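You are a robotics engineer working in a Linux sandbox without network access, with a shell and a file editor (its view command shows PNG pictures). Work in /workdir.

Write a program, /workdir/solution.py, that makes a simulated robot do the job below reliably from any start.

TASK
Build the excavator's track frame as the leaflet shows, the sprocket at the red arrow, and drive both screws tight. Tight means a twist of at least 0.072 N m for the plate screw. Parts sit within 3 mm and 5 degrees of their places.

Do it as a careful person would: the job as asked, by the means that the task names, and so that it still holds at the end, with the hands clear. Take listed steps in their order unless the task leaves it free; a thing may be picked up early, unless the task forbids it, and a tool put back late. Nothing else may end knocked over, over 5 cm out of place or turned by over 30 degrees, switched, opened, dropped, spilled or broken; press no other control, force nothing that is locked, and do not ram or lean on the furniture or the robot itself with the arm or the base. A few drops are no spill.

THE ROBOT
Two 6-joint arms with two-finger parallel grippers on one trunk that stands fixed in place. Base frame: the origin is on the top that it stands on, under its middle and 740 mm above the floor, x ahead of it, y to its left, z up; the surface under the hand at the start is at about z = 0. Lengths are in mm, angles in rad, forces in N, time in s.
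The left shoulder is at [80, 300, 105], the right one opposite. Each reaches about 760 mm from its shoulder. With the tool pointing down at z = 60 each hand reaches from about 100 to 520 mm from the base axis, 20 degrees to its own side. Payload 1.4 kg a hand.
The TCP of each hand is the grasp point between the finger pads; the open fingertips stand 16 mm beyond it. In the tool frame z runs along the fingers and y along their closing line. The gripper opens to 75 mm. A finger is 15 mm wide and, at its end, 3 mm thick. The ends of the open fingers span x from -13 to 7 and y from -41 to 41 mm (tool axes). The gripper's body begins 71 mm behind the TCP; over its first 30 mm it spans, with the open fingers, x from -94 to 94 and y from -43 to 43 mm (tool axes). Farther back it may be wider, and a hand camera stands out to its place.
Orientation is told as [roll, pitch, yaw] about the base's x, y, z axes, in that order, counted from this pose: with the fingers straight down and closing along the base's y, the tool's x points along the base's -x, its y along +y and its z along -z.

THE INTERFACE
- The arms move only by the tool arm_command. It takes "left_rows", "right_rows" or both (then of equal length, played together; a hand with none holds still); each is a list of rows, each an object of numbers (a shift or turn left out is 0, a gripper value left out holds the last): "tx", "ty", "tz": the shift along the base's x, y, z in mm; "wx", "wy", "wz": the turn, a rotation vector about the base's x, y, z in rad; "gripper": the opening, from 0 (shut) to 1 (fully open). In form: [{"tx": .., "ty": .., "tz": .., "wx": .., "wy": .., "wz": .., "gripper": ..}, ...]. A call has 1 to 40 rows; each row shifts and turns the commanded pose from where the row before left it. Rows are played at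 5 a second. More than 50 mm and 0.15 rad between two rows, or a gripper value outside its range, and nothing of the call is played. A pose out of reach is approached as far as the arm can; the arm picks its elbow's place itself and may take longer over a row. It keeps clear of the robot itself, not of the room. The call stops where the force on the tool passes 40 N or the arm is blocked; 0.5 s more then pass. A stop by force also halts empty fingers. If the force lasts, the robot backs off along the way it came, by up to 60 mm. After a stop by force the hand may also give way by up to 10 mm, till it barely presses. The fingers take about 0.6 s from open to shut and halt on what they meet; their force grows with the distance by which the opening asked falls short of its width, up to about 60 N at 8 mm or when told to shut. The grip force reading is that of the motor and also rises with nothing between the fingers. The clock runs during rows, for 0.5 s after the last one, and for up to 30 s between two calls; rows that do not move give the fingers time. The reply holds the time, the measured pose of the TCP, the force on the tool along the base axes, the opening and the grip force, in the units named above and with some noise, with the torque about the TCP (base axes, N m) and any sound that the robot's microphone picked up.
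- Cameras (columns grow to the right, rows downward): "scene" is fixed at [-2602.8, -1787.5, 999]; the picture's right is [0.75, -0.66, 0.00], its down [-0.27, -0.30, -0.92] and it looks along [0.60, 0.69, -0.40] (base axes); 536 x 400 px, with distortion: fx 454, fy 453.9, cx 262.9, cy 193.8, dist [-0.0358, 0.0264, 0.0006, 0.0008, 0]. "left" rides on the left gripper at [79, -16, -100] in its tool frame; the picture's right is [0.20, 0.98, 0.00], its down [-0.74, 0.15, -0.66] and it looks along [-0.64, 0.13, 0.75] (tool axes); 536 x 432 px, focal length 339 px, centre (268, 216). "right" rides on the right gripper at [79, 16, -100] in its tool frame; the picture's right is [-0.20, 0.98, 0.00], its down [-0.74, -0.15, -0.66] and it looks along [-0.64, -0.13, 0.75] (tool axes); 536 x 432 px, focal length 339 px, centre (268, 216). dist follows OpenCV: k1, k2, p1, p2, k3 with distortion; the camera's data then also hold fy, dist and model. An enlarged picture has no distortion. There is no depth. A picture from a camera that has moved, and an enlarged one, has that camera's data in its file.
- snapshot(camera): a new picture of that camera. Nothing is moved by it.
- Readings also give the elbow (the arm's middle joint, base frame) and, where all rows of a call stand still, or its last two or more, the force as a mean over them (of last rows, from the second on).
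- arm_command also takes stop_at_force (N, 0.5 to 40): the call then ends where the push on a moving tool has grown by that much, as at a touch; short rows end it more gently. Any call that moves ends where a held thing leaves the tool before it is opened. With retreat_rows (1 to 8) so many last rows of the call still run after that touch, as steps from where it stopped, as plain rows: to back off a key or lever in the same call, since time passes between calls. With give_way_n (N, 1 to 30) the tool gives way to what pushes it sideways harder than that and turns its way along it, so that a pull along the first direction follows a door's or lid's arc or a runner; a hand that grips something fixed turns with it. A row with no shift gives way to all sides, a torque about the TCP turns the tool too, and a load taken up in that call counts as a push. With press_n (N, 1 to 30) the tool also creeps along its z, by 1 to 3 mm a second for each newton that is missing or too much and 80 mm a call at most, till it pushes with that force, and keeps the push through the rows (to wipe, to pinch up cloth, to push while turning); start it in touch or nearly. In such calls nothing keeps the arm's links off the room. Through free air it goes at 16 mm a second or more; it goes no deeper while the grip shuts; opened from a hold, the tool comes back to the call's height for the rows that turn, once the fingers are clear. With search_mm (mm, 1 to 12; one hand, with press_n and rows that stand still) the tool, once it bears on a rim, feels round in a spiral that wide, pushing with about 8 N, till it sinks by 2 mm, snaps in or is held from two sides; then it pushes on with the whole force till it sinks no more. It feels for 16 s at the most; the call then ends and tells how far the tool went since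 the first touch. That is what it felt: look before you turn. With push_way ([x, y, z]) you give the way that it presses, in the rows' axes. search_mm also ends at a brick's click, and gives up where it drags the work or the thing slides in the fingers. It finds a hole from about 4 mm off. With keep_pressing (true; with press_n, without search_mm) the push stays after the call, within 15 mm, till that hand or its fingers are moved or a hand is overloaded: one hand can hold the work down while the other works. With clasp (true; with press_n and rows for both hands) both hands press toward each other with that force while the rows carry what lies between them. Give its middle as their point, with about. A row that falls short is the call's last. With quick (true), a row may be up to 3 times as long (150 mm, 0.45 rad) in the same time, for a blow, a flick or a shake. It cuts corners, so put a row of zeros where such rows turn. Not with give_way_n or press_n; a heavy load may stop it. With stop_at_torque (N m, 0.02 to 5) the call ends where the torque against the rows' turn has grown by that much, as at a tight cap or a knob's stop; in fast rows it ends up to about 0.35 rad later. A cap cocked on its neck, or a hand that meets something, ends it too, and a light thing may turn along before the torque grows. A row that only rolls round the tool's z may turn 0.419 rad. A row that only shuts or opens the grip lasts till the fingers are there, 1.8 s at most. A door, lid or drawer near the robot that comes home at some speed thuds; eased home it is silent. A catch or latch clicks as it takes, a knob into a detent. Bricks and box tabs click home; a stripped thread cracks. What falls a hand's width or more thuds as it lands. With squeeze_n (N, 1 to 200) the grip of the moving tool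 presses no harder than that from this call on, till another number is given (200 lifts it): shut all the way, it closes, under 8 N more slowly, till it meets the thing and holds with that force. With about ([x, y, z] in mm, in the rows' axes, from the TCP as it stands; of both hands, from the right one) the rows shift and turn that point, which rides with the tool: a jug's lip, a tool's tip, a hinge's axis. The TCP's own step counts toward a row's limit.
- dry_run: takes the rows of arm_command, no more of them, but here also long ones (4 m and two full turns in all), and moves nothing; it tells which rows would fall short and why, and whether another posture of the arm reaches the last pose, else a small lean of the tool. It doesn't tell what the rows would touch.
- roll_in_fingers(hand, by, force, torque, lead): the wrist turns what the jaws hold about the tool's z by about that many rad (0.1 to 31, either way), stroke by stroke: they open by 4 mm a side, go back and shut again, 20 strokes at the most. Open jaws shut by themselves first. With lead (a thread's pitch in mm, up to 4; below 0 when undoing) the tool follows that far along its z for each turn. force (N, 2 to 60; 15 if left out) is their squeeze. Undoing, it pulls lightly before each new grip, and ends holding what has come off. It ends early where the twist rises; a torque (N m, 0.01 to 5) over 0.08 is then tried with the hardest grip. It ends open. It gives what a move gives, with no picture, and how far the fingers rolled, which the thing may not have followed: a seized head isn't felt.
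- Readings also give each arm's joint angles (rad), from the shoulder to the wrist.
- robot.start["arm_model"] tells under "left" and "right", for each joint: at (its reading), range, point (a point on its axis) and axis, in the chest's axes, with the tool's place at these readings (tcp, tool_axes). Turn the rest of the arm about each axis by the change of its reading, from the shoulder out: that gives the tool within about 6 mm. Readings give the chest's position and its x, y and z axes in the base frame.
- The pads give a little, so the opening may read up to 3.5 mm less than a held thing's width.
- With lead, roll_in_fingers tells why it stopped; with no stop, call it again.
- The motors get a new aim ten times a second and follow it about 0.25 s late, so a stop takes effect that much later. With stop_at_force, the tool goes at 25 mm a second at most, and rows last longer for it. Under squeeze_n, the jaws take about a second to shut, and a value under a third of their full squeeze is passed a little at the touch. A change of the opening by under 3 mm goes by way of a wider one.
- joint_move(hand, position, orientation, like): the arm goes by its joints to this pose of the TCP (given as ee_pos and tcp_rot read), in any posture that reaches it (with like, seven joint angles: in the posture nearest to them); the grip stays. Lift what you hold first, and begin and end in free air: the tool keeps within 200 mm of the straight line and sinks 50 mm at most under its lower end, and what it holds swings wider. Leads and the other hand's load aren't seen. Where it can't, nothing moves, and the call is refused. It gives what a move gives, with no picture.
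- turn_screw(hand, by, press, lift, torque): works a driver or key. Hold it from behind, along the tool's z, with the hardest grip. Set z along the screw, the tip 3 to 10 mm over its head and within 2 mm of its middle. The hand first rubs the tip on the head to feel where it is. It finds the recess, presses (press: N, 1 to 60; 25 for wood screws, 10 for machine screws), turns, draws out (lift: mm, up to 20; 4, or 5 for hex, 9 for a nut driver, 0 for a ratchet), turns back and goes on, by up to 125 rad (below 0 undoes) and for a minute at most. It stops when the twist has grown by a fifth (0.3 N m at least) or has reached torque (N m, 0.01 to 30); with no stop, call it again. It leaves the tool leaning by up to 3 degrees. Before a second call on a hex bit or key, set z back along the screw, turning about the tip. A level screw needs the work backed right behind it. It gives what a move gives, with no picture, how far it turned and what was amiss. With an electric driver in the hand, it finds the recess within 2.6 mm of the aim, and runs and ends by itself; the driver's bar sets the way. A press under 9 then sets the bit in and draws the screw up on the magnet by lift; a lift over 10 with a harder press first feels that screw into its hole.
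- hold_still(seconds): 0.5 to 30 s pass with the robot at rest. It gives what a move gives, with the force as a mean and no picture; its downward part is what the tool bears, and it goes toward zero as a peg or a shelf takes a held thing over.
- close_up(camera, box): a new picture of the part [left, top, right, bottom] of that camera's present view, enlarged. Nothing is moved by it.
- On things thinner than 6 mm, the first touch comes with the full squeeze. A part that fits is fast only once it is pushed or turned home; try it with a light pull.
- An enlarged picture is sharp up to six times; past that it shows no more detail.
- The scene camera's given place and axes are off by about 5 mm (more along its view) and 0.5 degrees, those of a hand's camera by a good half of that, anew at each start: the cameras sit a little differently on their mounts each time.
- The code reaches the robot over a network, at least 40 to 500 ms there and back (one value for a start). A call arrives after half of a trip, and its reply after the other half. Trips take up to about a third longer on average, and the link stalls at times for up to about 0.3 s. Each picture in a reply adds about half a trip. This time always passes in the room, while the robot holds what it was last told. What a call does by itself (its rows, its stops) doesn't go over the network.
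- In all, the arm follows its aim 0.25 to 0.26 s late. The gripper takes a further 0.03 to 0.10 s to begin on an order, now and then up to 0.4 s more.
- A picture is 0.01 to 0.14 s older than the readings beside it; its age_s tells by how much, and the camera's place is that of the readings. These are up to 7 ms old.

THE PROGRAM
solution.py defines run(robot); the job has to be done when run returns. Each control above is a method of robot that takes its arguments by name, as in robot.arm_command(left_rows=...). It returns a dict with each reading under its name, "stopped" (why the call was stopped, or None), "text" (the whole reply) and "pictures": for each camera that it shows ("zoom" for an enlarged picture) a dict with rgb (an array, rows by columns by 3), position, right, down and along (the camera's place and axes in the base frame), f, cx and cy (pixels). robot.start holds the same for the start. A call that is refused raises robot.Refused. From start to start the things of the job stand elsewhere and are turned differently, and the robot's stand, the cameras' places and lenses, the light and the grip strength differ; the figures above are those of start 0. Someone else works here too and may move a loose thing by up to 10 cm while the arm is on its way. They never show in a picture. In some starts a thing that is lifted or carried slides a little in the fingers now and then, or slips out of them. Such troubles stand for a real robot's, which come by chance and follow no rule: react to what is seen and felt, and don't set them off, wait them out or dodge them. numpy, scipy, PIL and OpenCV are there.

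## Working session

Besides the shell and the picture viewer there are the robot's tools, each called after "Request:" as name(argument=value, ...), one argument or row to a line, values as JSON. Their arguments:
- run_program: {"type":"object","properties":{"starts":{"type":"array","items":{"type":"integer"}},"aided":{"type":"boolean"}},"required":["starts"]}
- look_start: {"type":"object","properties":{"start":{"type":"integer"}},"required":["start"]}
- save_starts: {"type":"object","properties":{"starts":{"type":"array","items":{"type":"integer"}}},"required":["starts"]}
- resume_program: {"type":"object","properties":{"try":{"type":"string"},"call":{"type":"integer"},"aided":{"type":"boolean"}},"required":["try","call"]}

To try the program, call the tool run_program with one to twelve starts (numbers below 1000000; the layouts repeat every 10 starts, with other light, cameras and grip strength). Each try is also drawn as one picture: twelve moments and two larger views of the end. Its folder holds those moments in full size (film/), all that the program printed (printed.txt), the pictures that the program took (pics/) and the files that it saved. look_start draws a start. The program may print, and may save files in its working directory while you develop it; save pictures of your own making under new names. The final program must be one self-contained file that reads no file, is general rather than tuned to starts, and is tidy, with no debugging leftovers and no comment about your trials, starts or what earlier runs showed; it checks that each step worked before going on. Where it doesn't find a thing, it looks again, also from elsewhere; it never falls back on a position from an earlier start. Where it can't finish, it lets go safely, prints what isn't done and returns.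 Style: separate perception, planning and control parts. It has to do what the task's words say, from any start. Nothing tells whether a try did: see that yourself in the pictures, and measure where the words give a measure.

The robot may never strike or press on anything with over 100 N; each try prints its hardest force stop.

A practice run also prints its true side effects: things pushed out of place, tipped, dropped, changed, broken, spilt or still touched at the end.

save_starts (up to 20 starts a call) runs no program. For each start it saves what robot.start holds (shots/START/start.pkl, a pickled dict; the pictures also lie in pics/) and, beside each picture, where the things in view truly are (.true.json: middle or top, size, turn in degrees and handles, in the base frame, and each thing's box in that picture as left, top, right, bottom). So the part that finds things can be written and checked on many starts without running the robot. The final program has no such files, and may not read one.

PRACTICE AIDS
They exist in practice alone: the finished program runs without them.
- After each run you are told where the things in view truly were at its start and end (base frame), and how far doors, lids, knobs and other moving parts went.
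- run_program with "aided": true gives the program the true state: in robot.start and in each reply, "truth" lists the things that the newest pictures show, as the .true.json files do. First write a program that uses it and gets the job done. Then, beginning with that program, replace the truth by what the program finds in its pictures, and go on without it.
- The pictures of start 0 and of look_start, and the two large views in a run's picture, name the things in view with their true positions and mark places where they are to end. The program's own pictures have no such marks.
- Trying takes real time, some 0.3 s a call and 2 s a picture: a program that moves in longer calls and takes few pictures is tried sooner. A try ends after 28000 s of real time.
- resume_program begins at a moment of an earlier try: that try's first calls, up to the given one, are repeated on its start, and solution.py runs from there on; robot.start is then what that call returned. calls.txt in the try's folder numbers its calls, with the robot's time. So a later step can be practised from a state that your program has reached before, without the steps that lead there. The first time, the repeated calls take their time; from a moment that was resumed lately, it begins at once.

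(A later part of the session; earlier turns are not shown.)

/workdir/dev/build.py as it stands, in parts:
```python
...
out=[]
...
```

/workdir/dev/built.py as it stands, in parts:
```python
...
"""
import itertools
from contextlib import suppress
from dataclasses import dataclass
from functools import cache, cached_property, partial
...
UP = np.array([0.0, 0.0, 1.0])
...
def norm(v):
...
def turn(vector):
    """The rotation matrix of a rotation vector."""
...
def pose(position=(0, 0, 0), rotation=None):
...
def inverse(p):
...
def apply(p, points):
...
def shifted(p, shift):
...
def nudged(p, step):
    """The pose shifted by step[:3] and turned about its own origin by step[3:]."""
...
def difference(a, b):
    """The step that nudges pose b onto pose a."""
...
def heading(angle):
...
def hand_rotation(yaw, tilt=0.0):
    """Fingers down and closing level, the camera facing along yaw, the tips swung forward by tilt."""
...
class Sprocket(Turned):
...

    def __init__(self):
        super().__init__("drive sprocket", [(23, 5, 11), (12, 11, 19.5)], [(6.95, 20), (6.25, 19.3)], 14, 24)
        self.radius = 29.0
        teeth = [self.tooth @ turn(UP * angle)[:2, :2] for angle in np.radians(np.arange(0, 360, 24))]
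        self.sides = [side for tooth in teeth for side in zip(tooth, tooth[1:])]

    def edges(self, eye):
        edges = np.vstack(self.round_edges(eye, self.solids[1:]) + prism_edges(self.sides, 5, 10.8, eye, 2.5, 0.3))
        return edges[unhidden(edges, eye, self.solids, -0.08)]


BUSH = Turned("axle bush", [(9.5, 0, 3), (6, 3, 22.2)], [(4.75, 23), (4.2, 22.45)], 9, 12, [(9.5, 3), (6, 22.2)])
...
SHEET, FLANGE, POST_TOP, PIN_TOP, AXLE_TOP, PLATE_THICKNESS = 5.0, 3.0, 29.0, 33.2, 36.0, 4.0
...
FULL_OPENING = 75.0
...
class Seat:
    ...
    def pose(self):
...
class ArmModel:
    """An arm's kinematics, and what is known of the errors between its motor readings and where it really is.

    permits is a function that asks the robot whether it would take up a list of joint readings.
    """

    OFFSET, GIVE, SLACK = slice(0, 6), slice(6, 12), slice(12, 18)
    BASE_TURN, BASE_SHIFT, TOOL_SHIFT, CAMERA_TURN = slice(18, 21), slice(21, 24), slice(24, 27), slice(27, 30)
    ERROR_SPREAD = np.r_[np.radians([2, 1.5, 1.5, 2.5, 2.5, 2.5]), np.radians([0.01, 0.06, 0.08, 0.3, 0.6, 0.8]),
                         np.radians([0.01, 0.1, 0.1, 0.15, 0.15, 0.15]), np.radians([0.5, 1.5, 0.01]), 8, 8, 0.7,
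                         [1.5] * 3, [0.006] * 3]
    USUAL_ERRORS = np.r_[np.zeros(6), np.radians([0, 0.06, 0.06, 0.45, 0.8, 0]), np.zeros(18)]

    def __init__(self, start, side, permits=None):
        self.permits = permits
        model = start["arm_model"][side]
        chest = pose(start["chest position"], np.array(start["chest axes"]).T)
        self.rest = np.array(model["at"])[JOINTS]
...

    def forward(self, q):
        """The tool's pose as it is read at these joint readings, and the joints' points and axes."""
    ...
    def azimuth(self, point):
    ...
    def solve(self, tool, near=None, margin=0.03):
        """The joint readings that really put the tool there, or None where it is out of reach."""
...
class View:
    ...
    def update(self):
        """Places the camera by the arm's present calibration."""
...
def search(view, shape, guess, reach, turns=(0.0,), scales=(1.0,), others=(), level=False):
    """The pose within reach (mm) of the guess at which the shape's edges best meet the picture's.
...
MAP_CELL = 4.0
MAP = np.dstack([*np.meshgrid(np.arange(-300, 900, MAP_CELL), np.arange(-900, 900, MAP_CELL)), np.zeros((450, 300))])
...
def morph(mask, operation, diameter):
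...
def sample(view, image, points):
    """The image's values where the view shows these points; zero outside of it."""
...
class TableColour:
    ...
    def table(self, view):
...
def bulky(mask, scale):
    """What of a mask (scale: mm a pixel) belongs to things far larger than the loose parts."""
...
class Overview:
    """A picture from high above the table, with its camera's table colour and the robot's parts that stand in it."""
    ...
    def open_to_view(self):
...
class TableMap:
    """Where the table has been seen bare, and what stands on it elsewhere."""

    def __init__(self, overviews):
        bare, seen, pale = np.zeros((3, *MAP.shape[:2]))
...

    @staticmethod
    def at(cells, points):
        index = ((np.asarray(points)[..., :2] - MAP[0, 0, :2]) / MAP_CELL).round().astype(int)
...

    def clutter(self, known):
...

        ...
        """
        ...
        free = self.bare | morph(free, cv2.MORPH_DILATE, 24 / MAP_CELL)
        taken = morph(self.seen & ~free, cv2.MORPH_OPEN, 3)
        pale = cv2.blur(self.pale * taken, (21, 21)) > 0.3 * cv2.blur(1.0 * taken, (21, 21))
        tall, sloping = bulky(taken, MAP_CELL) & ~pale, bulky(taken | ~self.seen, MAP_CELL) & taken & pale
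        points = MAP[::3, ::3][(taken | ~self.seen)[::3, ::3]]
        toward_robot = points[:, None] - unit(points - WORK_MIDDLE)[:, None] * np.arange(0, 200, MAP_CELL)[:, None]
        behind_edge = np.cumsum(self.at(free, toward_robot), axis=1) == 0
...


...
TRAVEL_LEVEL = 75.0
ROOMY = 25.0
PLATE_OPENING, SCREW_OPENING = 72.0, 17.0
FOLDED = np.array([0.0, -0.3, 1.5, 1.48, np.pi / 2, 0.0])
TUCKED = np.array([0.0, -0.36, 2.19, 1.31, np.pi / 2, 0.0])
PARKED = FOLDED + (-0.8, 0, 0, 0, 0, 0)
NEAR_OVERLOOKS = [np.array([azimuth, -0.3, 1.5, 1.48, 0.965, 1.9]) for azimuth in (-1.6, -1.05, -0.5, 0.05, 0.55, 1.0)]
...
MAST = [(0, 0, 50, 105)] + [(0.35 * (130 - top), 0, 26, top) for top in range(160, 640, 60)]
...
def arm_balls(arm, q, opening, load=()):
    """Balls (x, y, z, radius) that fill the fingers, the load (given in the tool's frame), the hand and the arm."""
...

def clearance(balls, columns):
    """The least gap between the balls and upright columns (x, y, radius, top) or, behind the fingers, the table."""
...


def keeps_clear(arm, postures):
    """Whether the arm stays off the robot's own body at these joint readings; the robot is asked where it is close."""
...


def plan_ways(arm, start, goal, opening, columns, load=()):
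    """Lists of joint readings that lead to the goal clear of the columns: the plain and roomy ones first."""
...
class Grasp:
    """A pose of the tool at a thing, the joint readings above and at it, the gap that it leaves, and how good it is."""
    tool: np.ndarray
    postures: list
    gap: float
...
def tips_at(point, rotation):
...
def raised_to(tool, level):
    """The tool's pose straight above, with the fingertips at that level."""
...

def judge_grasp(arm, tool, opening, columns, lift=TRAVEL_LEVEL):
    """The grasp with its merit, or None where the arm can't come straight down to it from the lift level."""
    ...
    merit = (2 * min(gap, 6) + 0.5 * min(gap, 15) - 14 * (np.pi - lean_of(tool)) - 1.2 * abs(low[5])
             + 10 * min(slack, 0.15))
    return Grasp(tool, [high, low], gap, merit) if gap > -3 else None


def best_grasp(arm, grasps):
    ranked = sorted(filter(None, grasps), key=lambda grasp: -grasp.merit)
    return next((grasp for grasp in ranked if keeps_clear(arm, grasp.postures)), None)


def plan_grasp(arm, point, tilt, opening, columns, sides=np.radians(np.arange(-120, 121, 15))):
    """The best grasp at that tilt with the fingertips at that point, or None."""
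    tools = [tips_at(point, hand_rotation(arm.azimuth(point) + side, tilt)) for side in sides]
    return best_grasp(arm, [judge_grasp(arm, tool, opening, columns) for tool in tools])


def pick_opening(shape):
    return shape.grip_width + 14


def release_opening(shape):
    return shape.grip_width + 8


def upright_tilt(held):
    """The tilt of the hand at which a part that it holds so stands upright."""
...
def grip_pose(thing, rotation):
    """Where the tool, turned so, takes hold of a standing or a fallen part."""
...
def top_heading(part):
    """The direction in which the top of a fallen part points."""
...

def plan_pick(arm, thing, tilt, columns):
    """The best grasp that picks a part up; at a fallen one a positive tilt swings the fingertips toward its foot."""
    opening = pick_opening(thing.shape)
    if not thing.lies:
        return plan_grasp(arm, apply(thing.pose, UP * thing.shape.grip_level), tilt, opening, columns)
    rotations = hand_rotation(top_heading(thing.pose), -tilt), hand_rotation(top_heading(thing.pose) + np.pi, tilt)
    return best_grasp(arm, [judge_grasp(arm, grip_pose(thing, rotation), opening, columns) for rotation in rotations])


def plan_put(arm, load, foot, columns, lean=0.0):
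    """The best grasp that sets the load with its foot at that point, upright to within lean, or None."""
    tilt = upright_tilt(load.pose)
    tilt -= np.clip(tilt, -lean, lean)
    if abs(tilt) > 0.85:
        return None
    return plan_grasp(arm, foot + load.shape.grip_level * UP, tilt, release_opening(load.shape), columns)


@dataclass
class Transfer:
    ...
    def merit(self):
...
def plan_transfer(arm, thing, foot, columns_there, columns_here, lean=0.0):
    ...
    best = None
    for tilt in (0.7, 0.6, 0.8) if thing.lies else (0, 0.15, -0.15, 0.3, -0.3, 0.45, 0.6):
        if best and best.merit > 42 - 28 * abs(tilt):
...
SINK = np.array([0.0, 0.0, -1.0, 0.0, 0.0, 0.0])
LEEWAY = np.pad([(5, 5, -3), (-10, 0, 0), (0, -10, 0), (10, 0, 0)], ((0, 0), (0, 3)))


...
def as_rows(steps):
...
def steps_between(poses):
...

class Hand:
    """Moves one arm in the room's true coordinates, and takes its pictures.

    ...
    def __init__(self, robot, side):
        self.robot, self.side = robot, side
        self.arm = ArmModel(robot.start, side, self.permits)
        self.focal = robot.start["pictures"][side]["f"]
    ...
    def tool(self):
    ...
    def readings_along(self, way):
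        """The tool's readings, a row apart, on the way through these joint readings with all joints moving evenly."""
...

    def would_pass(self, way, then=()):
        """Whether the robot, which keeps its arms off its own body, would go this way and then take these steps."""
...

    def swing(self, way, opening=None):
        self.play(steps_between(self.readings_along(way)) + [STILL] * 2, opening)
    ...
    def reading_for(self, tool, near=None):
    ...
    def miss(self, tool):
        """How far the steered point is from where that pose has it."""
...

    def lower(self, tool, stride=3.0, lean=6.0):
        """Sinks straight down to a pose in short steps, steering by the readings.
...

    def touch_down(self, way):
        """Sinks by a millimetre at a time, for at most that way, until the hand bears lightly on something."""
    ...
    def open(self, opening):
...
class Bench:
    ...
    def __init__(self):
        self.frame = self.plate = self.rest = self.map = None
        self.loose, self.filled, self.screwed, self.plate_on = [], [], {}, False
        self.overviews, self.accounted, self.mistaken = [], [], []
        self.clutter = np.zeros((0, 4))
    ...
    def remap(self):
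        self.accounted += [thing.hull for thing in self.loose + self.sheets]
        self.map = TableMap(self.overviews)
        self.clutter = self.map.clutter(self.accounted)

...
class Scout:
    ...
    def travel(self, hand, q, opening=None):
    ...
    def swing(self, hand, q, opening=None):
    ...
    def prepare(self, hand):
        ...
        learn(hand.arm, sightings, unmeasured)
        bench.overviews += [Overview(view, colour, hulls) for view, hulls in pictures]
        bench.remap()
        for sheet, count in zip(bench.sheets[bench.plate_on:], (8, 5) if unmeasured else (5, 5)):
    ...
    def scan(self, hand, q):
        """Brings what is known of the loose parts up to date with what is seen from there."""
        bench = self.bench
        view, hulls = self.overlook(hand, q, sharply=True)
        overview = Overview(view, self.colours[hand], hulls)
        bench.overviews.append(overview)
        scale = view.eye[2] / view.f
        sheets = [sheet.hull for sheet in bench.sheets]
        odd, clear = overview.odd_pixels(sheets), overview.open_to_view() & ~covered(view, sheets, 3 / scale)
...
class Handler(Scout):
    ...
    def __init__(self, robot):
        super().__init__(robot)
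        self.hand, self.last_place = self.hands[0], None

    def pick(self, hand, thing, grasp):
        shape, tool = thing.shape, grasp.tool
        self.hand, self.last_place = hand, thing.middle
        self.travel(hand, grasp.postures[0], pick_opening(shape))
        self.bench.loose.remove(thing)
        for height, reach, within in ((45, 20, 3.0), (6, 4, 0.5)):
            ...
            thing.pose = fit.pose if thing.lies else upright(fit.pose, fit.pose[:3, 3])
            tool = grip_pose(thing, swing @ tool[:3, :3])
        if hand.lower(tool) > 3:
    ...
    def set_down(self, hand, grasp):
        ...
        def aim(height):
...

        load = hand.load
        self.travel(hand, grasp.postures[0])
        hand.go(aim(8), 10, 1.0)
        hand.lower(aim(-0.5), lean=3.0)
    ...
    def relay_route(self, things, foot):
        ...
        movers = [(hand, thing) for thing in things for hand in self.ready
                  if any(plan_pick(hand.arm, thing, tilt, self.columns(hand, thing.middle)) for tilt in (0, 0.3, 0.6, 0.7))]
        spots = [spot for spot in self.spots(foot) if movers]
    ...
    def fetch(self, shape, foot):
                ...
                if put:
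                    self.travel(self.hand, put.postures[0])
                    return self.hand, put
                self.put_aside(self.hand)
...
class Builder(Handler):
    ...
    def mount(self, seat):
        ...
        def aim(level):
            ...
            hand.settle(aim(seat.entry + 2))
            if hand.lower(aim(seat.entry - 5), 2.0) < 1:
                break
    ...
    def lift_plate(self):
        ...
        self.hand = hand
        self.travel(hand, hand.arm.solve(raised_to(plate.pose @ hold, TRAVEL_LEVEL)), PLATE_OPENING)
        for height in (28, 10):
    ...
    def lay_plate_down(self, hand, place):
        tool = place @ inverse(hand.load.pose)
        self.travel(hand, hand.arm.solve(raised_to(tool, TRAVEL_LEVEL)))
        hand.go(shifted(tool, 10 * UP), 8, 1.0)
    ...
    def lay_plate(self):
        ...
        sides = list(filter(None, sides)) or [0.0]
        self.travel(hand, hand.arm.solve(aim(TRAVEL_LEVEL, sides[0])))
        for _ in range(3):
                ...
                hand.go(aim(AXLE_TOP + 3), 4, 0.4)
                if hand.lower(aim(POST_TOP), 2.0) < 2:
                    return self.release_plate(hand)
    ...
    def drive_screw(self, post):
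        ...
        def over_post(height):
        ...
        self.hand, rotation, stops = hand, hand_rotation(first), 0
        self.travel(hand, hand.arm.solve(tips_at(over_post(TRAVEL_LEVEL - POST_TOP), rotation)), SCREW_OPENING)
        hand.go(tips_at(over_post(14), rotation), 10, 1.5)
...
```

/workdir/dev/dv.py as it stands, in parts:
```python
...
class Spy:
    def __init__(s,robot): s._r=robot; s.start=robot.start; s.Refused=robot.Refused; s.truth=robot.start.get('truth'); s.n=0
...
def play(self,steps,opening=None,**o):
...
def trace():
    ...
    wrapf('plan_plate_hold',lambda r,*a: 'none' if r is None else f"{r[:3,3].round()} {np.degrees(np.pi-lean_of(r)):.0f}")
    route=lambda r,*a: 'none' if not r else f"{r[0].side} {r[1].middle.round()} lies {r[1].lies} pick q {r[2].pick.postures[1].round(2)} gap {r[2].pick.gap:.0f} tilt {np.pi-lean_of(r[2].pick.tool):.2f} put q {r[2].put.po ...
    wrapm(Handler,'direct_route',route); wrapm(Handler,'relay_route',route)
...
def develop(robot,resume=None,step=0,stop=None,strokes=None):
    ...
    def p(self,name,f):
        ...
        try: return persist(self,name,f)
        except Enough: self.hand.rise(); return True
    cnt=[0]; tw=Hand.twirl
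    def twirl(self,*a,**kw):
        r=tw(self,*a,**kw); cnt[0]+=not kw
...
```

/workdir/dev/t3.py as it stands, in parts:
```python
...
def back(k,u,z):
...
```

View /tmp/a.png

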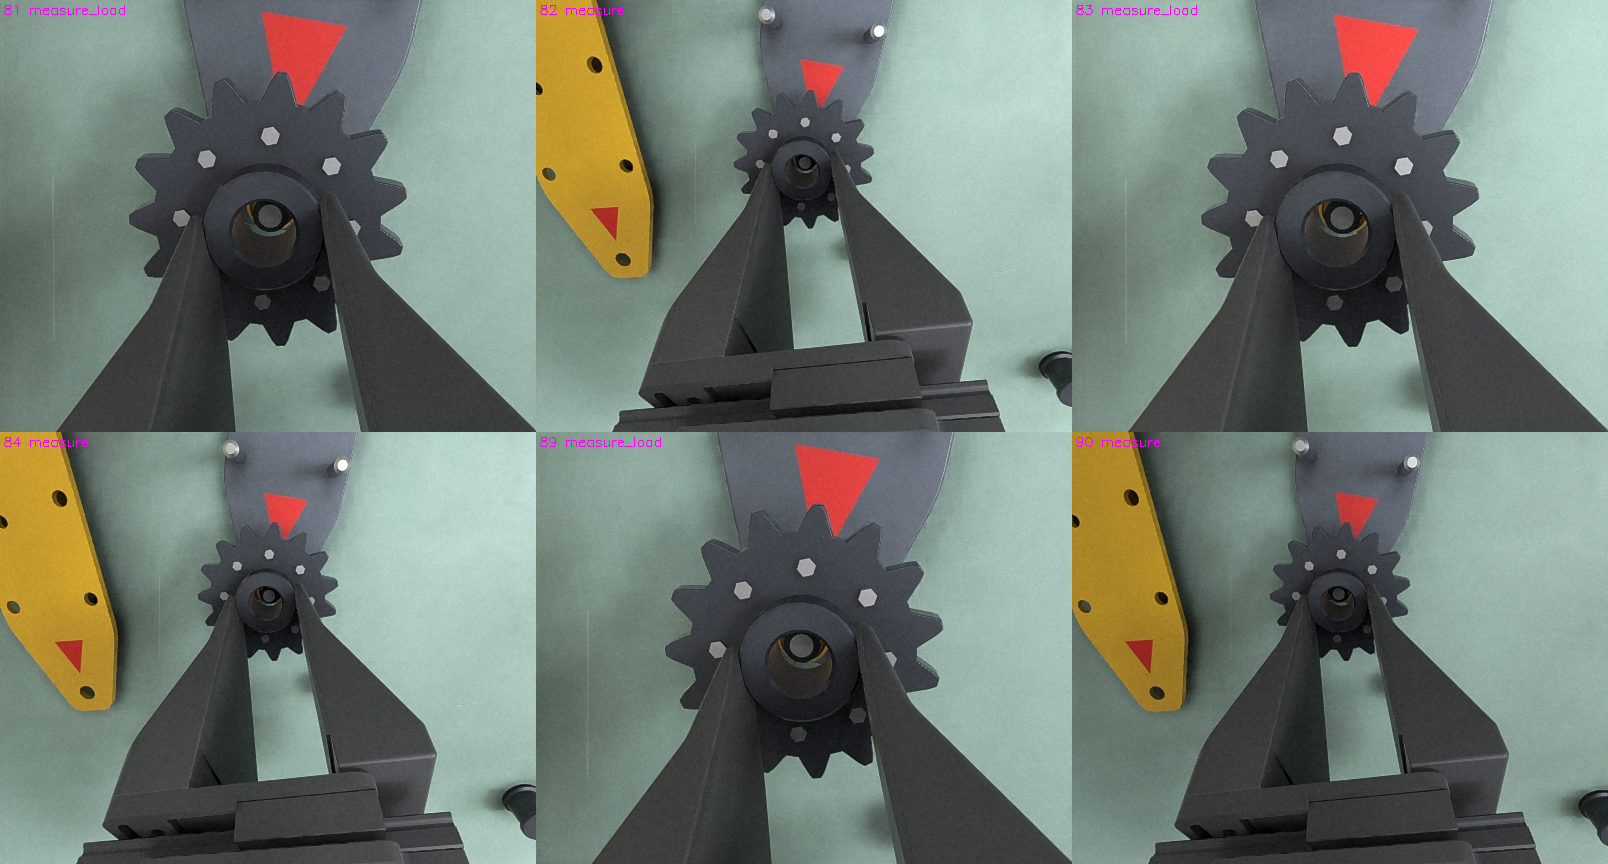

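```bash
cd /workdir; cp -r src dev/src_v3; python - <<'E'
import re
def sub(f,a,b,n=1):
    s=open(f).read(); assert s.count(a)>=1,(f,a); assert n==0 or s.count(a)==n,(f,a,s.count(a)); open(f,'w').write(s.replace(a,b))
A,C,E,F,G,H,I=['src/'+x for x in 'a_geometry.py c_arm.py e_scene.py f_plan.py g_hand.py h_bench.py i_job.py'.split()]
sub(A,"import itertools\n","import itertools\nimport re\n")
sub(C,"""    permits is a function that asks the robot whether it would take up a list of joint readings.
""","""    leeway is a function that asks the robot how much room it leaves the tool between two sets of joint readings;
    failed holds the joint readings of grasps that did not work out.
""")
sub(C,"""side, permits=None):
        self.permits = permits
""","""side, leeway=None):
        self.leeway, self.failed = leeway, []
""")
# --- map
s=open(E).read()
a=s.index("    def __init__(self, overviews):"); b=s.index("    @staticmethod\n    def at(")
s=s[:a]+'''    def __init__(self):
        self.bare = np.zeros(MAP.shape[:2], bool)
        self.times_seen, self.times_pale = np.zeros((2, *MAP.shape[:2]))

    def add(self, overview):
        view, colour, clear = overview.view, overview.colour, overview.open_to_view()
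        self.bare |= sample(view, clear & morph(colour.table(view), cv2.MORPH_OPEN, view.f / 100), MAP) > 0
        self.times_seen += sample(view, clear, MAP)
        self.times_pale += sample(view, clear & colour.pale(view), MAP)

'''+s[b:]
s=s.replace("""        taken = morph(self.seen & ~free, cv2.MORPH_OPEN, 3)
        pale = cv2.blur(self.pale * taken, (21, 21)) > 0.3 * cv2.blur(1.0 * taken, (21, 21))
        tall, sloping = bulky(taken, MAP_CELL) & ~pale, bulky(taken | ~self.seen, MAP_CELL) & taken & pale
        points = MAP[::3, ::3][(taken | ~self.seen)[::3, ::3]]
""","""        unseen, paleness = self.times_seen == 0, self.times_pale / np.maximum(self.times_seen, 1)
        taken = morph(~unseen & ~free, cv2.MORPH_OPEN, 3)
        pale = cv2.blur(paleness * taken, (21, 21)) > 0.3 * cv2.blur(1.0 * taken, (21, 21))
        tall, sloping = bulky(taken, MAP_CELL) & ~pale, bulky(taken | unseen, MAP_CELL) & taken & pale
        points = MAP[::3, ::3][(taken | unseen)[::3, ::3]]
""")
open(E,'w').write(s)
sub(H,"self.frame = self.plate = self.rest = self.map = None","self.frame = self.plate = self.rest = None")
sub(H,"self.overviews, self.accounted, self.mistaken = [], [], []","self.map, self.accounted, self.mistaken = TableMap(), [], []")
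sub(H,"        self.map = TableMap(self.overviews)\n","")
sub(H,"""        bench.overviews += [Overview(view, colour, hulls) for view, hulls in pictures]
""","""        for view, hulls in pictures:
            view.update()
            bench.map.add(Overview(view, colour, hulls))
""")
sub(H,"        bench.overviews.append(overview)\n","        bench.map.add(overview)\n")
# --- leeway
s=open(F).read()
a=s.index("def keeps_clear("); b=s.index("def plan_ways(")
s=s[:a]+'''def body_columns(arm):
    """The mast and the place of the other arm."""
    return np.array(MAST + [(arm.base[0], -arm.base[1], 110, 400)])


def leeway(arm, postures):
    """How far (mm) the tool may stray before the robot stops it for its own body's sake; it is asked where that is near."""
    for q in postures:
        balls = arm_balls(arm, q, 0)
        if arm.radius(balls[0]) < 270 or clearance(balls + 1000 * np.r_[UP, 0], body_columns(arm) + (0, 0, 0, 1000)) < 45:
            return arm.leeway(postures[0], postures[-1])
    return LEEWAYS[-1]


def keeps_clear(arm, postures):
    return leeway(arm, postures) >= LEEWAYS[1]


'''+s[b:]
s=s.replace("clearance(balls + 1000 * np.r_[UP, 0], body_columns(arm) + (0, 0, 0, 1000)) < 45","gap_to(balls, body_columns(arm)) < 45")
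a=s.index("def clearance("); b=s.index("def body_columns(")
s=s[:a]+'''def gap_to(balls, columns):
    """The least gap between the balls and upright columns (x, y, radius, top), up to 80 mm."""
    low, high = balls[:, :2].min(0) - 200, balls[:, :2].max(0) + 200
    columns = columns[np.all((columns[:, :2] > low) & (columns[:, :2] < high), axis=1)]
    across = np.hypot(balls[:, :1] - columns[:, 0], balls[:, 1:2] - columns[:, 1]) - columns[:, 2]
    above = balls[:, 2:3] - columns[:, 3]
    gaps = np.where((across > 0) & (above > 0), np.hypot(across, above), np.maximum(across, above)) - balls[:, 3:]
    return float(gaps.min(initial=80))


def clearance(balls, columns):
    """The least gap between the balls and the columns or, behind the fingers, the table."""
    large = balls[balls[:, 3] > 20]
    return float((large[:, 2] - large[:, 3]).min(initial=gap_to(balls, columns)))


'''+s[b:]
s=s.replace("ROOMY = 25.0\n","ROOMY = 25.0\nLEEWAYS = (1.0, 6.0, 12.0)\nTILTS = (0, 0.15, -0.15, 0.3, -0.3, 0.45, -0.45, 0.6, -0.6, 0.75)\nTILTS_AT_FALLEN = (0.7, 0.6, 0.8)\n")
s=s.replace('''    """A pose of the tool at a thing, the joint readings above and at it, the gap that it leaves, and how good it is."""
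    tool: np.ndarray
''','''    """A pose and opening of the tool at a thing, the joint readings above and at it, its gap to others, and its merit."""
    tool: np.ndarray
    opening: float
''')
s=s.replace('''def judge_grasp(''','''def above(arm, tool):
    """The joint readings straight above that pose, at the travel level or as near to it as the arm reaches."""
    postures = (arm.solve(raised_to(tool, TRAVEL_LEVEL - less)) for less in range(0, 35, 4))
    return next((q for q in postures if q is not None), None)


def judge_grasp(''')
s=s.replace('''             + 10 * min(slack, 0.15))
    return Grasp(tool, [high, low], gap, merit) if gap > -3 else None
''','''             + 10 * min(slack, 0.15) - 12 * sum(np.abs(low - q).max() < 0.3 for q in arm.failed))
    return Grasp(tool, opening, [high, low], gap, merit) if gap > -3 else None
''')
a=s.index("def best_grasp("); b=s.index("def pick_opening(")
s=s[:a]+'''def best_grasp(arm, grasps):
    """The best of these grasps once the leeway that the robot leaves them is counted in, or None."""
    best = None
    for grasp in sorted(filter(None, grasps), key=lambda grasp: -grasp.merit):
        if best and best.merit >= grasp.merit:
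            break
        if room := leeway(arm, grasp.postures):
            grasp.merit -= np.interp(room, LEEWAYS, (35, 7, 0))
            best = grasp if best is None or grasp.merit > best.merit else best
    return best


def plan_grasp(arm, point, tilt, opening, columns, aside=0.0):
    """The best grasp at that tilt with the fingertips at that point, or so far aside along their closing line."""
    tools = [tips_at(point, hand_rotation(arm.azimuth(point) + side, tilt)) @ pose((0, aside, 0))
             for side in np.radians(np.arange(-120, 121, 15))]
    return best_grasp(arm, [judge_grasp(arm, tool, opening + 2 * abs(aside), columns) for tool in tools])


'''+s[b:]
a=s.index("def plan_pick("); b=s.index("def plan_put(")
s=s[:a]+'''def plan_pick(arm, thing, tilt, columns):
    """The best grasp that picks a part up, or None.

    At a fallen part a positive tilt swings the fingertips toward its foot.  Close by the robot's body the hand
    may stand off to one side, so that the closing fingers draw the part toward it.
    """
    opening, point = pick_opening(thing.shape), apply(thing.pose, UP * thing.shape.grip_level)
    if thing.lies:
        rotations = hand_rotation(top_heading(thing.pose), -tilt), hand_rotation(top_heading(thing.pose) + np.pi, tilt)
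        return best_grasp(arm, [judge_grasp(arm, grip_pose(thing, rotation), opening, columns) for rotation in rotations])
    grasps = [plan_grasp(arm, point, tilt, opening, columns)]
    if min(arm.radius(point), arm.radius(point * (1, -1, 1)), norm(point)) < 150 and opening < FULL_OPENING - 22:
        for grasp in filter(None, [plan_grasp(arm, point, tilt, opening, columns, aside) for aside in (-11, 11)]):
            grasps.append(replace(grasp, merit=grasp.merit - 9))
    return max(filter(None, grasps), key=lambda grasp: grasp.merit, default=None)


'''+s[b:]
s=s.replace("for tilt in (0.7, 0.6, 0.8) if thing.lies else (0, 0.15, -0.15, 0.3, -0.3, 0.45, 0.6):","for tilt in TILTS_AT_FALLEN if thing.lies else TILTS:")
open(F,'w').write(s)
sub(A,"from dataclasses import dataclass","from dataclasses import dataclass, replace")
s=open(G).read()
s=s.replace("LEEWAY = np.pad([(5, 5, -3), (-10, 0, 0), (0, -10, 0), (10, 0, 0)], ((0, 0), (0, 3)))\n","")
s=s.replace("side, self.permits)","side, self.leeway)")
a=s.index("    def would_pass("); b=s.index("    def swing(")
s=s[:a]+'''    def short_of(self, readings):
        """For each of these readings of the tool, whether the robot would fall short of it when it takes them in turn."""
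        try:
            reply = self.robot.dry_run(**{self.side + "_rows": as_rows(steps_between([self.read] + readings))})
        except self.robot.Refused:
            return np.ones(len(readings), bool)
        listed = re.search(r"fall short: row ([\\d, ]+)", reply["text"])
        return np.isin(1 + np.arange(len(readings)), [int(row) for row in re.findall(r"\\d+", listed[1] if listed else "")])

    def would_pass(self, way):
        """Whether the robot, which keeps its arms off its own body, would go through these joint readings."""
        return not self.short_of(thinned(self.readings_along(way)[1:], 40)).any()

    def leeway(self, high, low):
        """The most of LEEWAYS by which the robot lets the tool stray between these joint readings; 0 if it won't go there."""
        lead_in = self.readings_along([np.r_[q[0], TUCKED[1:5], q[5]] for q in (self.q, high)] + [high])
        top, bottom = self.arm.forward(high)[0], shifted(self.arm.forward(low)[0], -2 * UP)
        line = [top, nudged(top, difference(bottom, top) / 2), bottom]
        rings = [[shifted(middle, radius * heading(angle)) for middle in middles for angle in np.radians([0, 90, 180, 270])]
                 for radius, middles in zip(LEEWAYS[1:], (line[::-1], line))]
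        short = self.short_of(thinned(lead_in[1:], 13) + line + rings[0] + rings[1])[-27:]
        return max((room for room, count in zip(LEEWAYS, (3, 15, 27)) if not short[:count].any()), default=0.0)

'''+s[b:]
s=s.replace('''class Hand:
''','''def thinned(items, count):
    """At most so many of the items, evenly spread and ending with the last."""
    return items[::-1][::(len(items) - 1) // count + 1][::-1]


class Hand:
''')
a=s.index("    def lower("); b=s.index("    def touch_down(")
s=s[:a]+'''    def lower(self, tool, stride=3.0, lean=6.0, within=2.0):
        """Sinks straight down to a pose in short steps, steering by the readings and pausing where it has strayed.

        It gives up once lean mm of commanded way have brought it no deeper, and takes that push back.
        Returns the height that is left.
        """
        target, pushed, pauses = self.reading_for(tool), 0.0, 12
        while (left := -self.miss(tool)[2]) > 0.4:
            if pushed > lean:
                self.play([-0.7 * pushed * SINK])
                break
            pausing = pauses > 0 and norm(self.miss(tool)[:2]) > within
            step = 0.7 * difference(target, self.read)
            step[:2] = np.clip(step[:2], -1.5, 1.5)
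            step[2] = 0.0 if pausing else -min(max(0.8 * left, 0.8), stride)
            self.play([step])
            pushed, pauses = max(0.0, pushed - step[2] - 1.3 * (left + self.miss(tool)[2])), pauses - pausing
        return left

'''+s[b:]
open(G,'w').write(s)
# --- job
sub(I,"""        self.hand, self.last_place = self.hands[0], None

""","""        self.hand, self.grasp, self.last_place = self.hands[0], None, None

    def approach(self, hand, grasp):
        self.hand, self.grasp = hand, grasp
        self.travel(hand, grasp.postures[0], grasp.opening)

""")
sub(I,"""        self.hand, self.last_place = hand, thing.middle
        self.travel(hand, grasp.postures[0], pick_opening(shape))
""","""        aside = pose((0, -apply(inverse(tool), thing.middle)[1], 0))
        self.last_place = thing.middle
        self.approach(hand, grasp)
""")
sub(I,"tool = grip_pose(thing, swing @ tool[:3, :3])","tool = grip_pose(thing, swing @ tool[:3, :3]) @ aside")
sub(I,"""        load = hand.load
        self.travel(hand, grasp.postures[0])
""","""        load = hand.load
        self.approach(hand, grasp)
""")
sub(I,"                    self.travel(self.hand, put.postures[0])\n","                    self.approach(self.hand, put)\n")
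sub(I,"for tilt in (0, 0.3, 0.6, 0.7))]","for tilt in TILTS + TILTS_AT_FALLEN)]")
sub(I,"""        bench = self.bench
        if self.hand.load:
            self.last_place""","""        bench = self.bench
        if self.grasp:
            self.hand.arm.failed.append(self.grasp.postures[-1])
        self.grasp = None
        if self.hand.load:
            self.last_place""")
sub(I,"""                step()
                return True
""","""                step()
                self.grasp = None
                return True
""")
sub(I,"if hand.lower(aim(seat.entry - 5), 2.0) < 1:","if hand.lower(aim(seat.entry - 5), 1.5, within=0.7) < 1:")
sub(I,"if hand.lower(aim(POST_TOP), 2.0) < 2:","if hand.lower(aim(POST_TOP), 1.5, within=0.7) < 2:")
sub(I,"hand.arm.solve(raised_to(plate.pose @ hold, TRAVEL_LEVEL))","above(hand.arm, plate.pose @ hold)")
sub(I,"hand.arm.solve(raised_to(tool, TRAVEL_LEVEL))","above(hand.arm, tool)")
sub(I,"hand.arm.solve(aim(TRAVEL_LEVEL, sides[0]))","above(hand.arm, aim(48, sides[0]))")
sub(I,"hand.arm.solve(tips_at(over_post(TRAVEL_LEVEL - POST_TOP), rotation))","above(hand.arm, tips_at(over_post(0), rotation))")
E
cd dev; sed -i 's/    wrapm(Hand,.would_pass.*/    wrapm(Hand,"would_pass",lambda r,h,way: not r and f"no {len(way)} {np.round(way[-1],2).tolist()}")/' dv.py
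sed -i 's/gap {r\[2\].pick.gap:.0f} tilt {np.pi-lean_of(r\[2\].pick.tool):.2f}/gap {r[2].pick.gap:.0f} op {r[2].pick.opening:.0f} merit {r[2].pick.merit:.0f}+{r[2].put.merit:.0f} tilt {np.pi-lean_of(r[2].pick.tool):.2f}/' dv.py
python build.py; python -c "import dv"; grep -n "permits\|LEEWAY\b" built.py; for r in 032_start13 032_start14 032_start16 032_start17 032_start18 032_start19 031_start11 031_start12 031_start20; do echo $r $(grep "lower left" ../runs/$r/printed.txt | awk '$3>1.0{print $3}' | tr '\n' ' '); done
```

```text
032_start13 2.6 2.8 2.2
032_start14
032_start16
032_start17 3.9 3.5 4.0 4.0 4.4 3.1 3.6 1.8
032_start18 1.8 3.1
032_start19 4.3 44.8 44.6 46.4
031_start11
031_start12 2.6 1.8
031_start20
```

```bash
cd /workdir; ls; ls src dev | head -100; wc -l src/*; cat solution.py; free -m
```

```text
dev
pics
runs
shots
solution.py
src
start0
dev:
__pycache__
arm20.pkl
ba.py
build.py
built.py
cal20.pkl
conv7.py
dv.py
dv_old.py
errm.py
errm2.py
geo.py
geo1.pkl
geo2.pkl
geo2.py
geo3.py
kin.py
lay.py
layouts.pkl
lib0.py
mont.py
poses0.pkl
poses3.pkl
s7.pkl
self.pkl
sh.py
src_old
src_v2
src_v3
sv.py
t1.py
t10.py
t11.py
t12.py
t13.py
t14.py
t15.py
t16.py
t17.py
t2.py
t20.py
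t21.py
t22.py
t23.py
t24.py
t25.py
t3.py
t4.py
t5.py
t6.py
t7.py
t8.py
t9.py
t_sag.py
t_tr.py
truecam.py
vis0.py

src:
__pycache__
a_geometry.py
b_shapes.py
c_arm.py
d_fit.py
e_scene.py
f_plan.py
g_hand.py
h_bench.py
i_job.py
      0 src/__pycache__
    132 src/a_geometry.py
    288 src/b_shapes.py
    148 src/c_arm.py
    275 src/d_fit.py
    208 src/e_scene.py
    349 src/f_plan.py
    226 src/g_hand.py
    224 src/h_bench.py
    469 src/i_job.py
   2319 total
import sys,re; sys.path.insert(0,'/workdir/dev')
from dv import *
def ask(h,way,then=(),opening=None):
    r=h.readings_along(way); r=r[:-1:len(r)//(37-len(then))+1]+r[-1:]
    rows=as_rows(steps_between(r)+list(then))
    if opening is not None: rows[0]['gripper']=opening/75
    try: t=h.robot.dry_run(**{h.side+'_rows':rows})['text']
    except h.robot.Refused as e: return 'REFUSED '+str(e)
    m=re.search(r'fall short: row ([\d, ]+)(.{0,60})',t)
    return 99 if not m else [int(x)-(len(rows)-len(then)) for x in re.findall(r'\d+',m.group(1))][0]
def run(robot):
    J=Builder(robot); J.unfold()
    R,L=J.hands
    for h,x,tilt,side in ((L,59,0,60),(L,59,0,90),(L,59,0,120),(L,59,-0.3,60),(L,59,-0.6,40),(L,59,-0.6,80),(L,20,0,60),(L,100,0,60),(L,140,0,60),(R,59,0.45,0),(R,59,0.45,45),(R,59,0.45,-45),(R,59,0.6,0),(R,59,0.6,-45),(R,59,0.3,-90),(R,59,0.3,90)):
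        out=[]
        for op in (0,75):
          for z in (9,25,42,60,75):
            pt=np.array([x,155,z]); tool=tips_at(pt,hand_rotation(h.arm.azimuth(pt)+np.radians(side),tilt))
            q=h.arm.solve(tool)
            if q is None: out.append(None); continue
            lead=[np.r_[v[0],TUCKED[1:5],v[5]] for v in (h.q,q)]
            y0=apply(h.arm.forward(q)[0],FINGERTIP)[1]
            k=ask(h,lead+[q],[np.array([0,2.,0,0,0,0])]*22,op); out.append(int(y0+2*(k-1)))
        print(h.side,x,tilt,side,out)
               total        used        free      shared  buff/cache   available
Mem:            3984         283        3776          13          98        3701
Swap:              0           0           0wc: src/__pycache__: Is a directory
```

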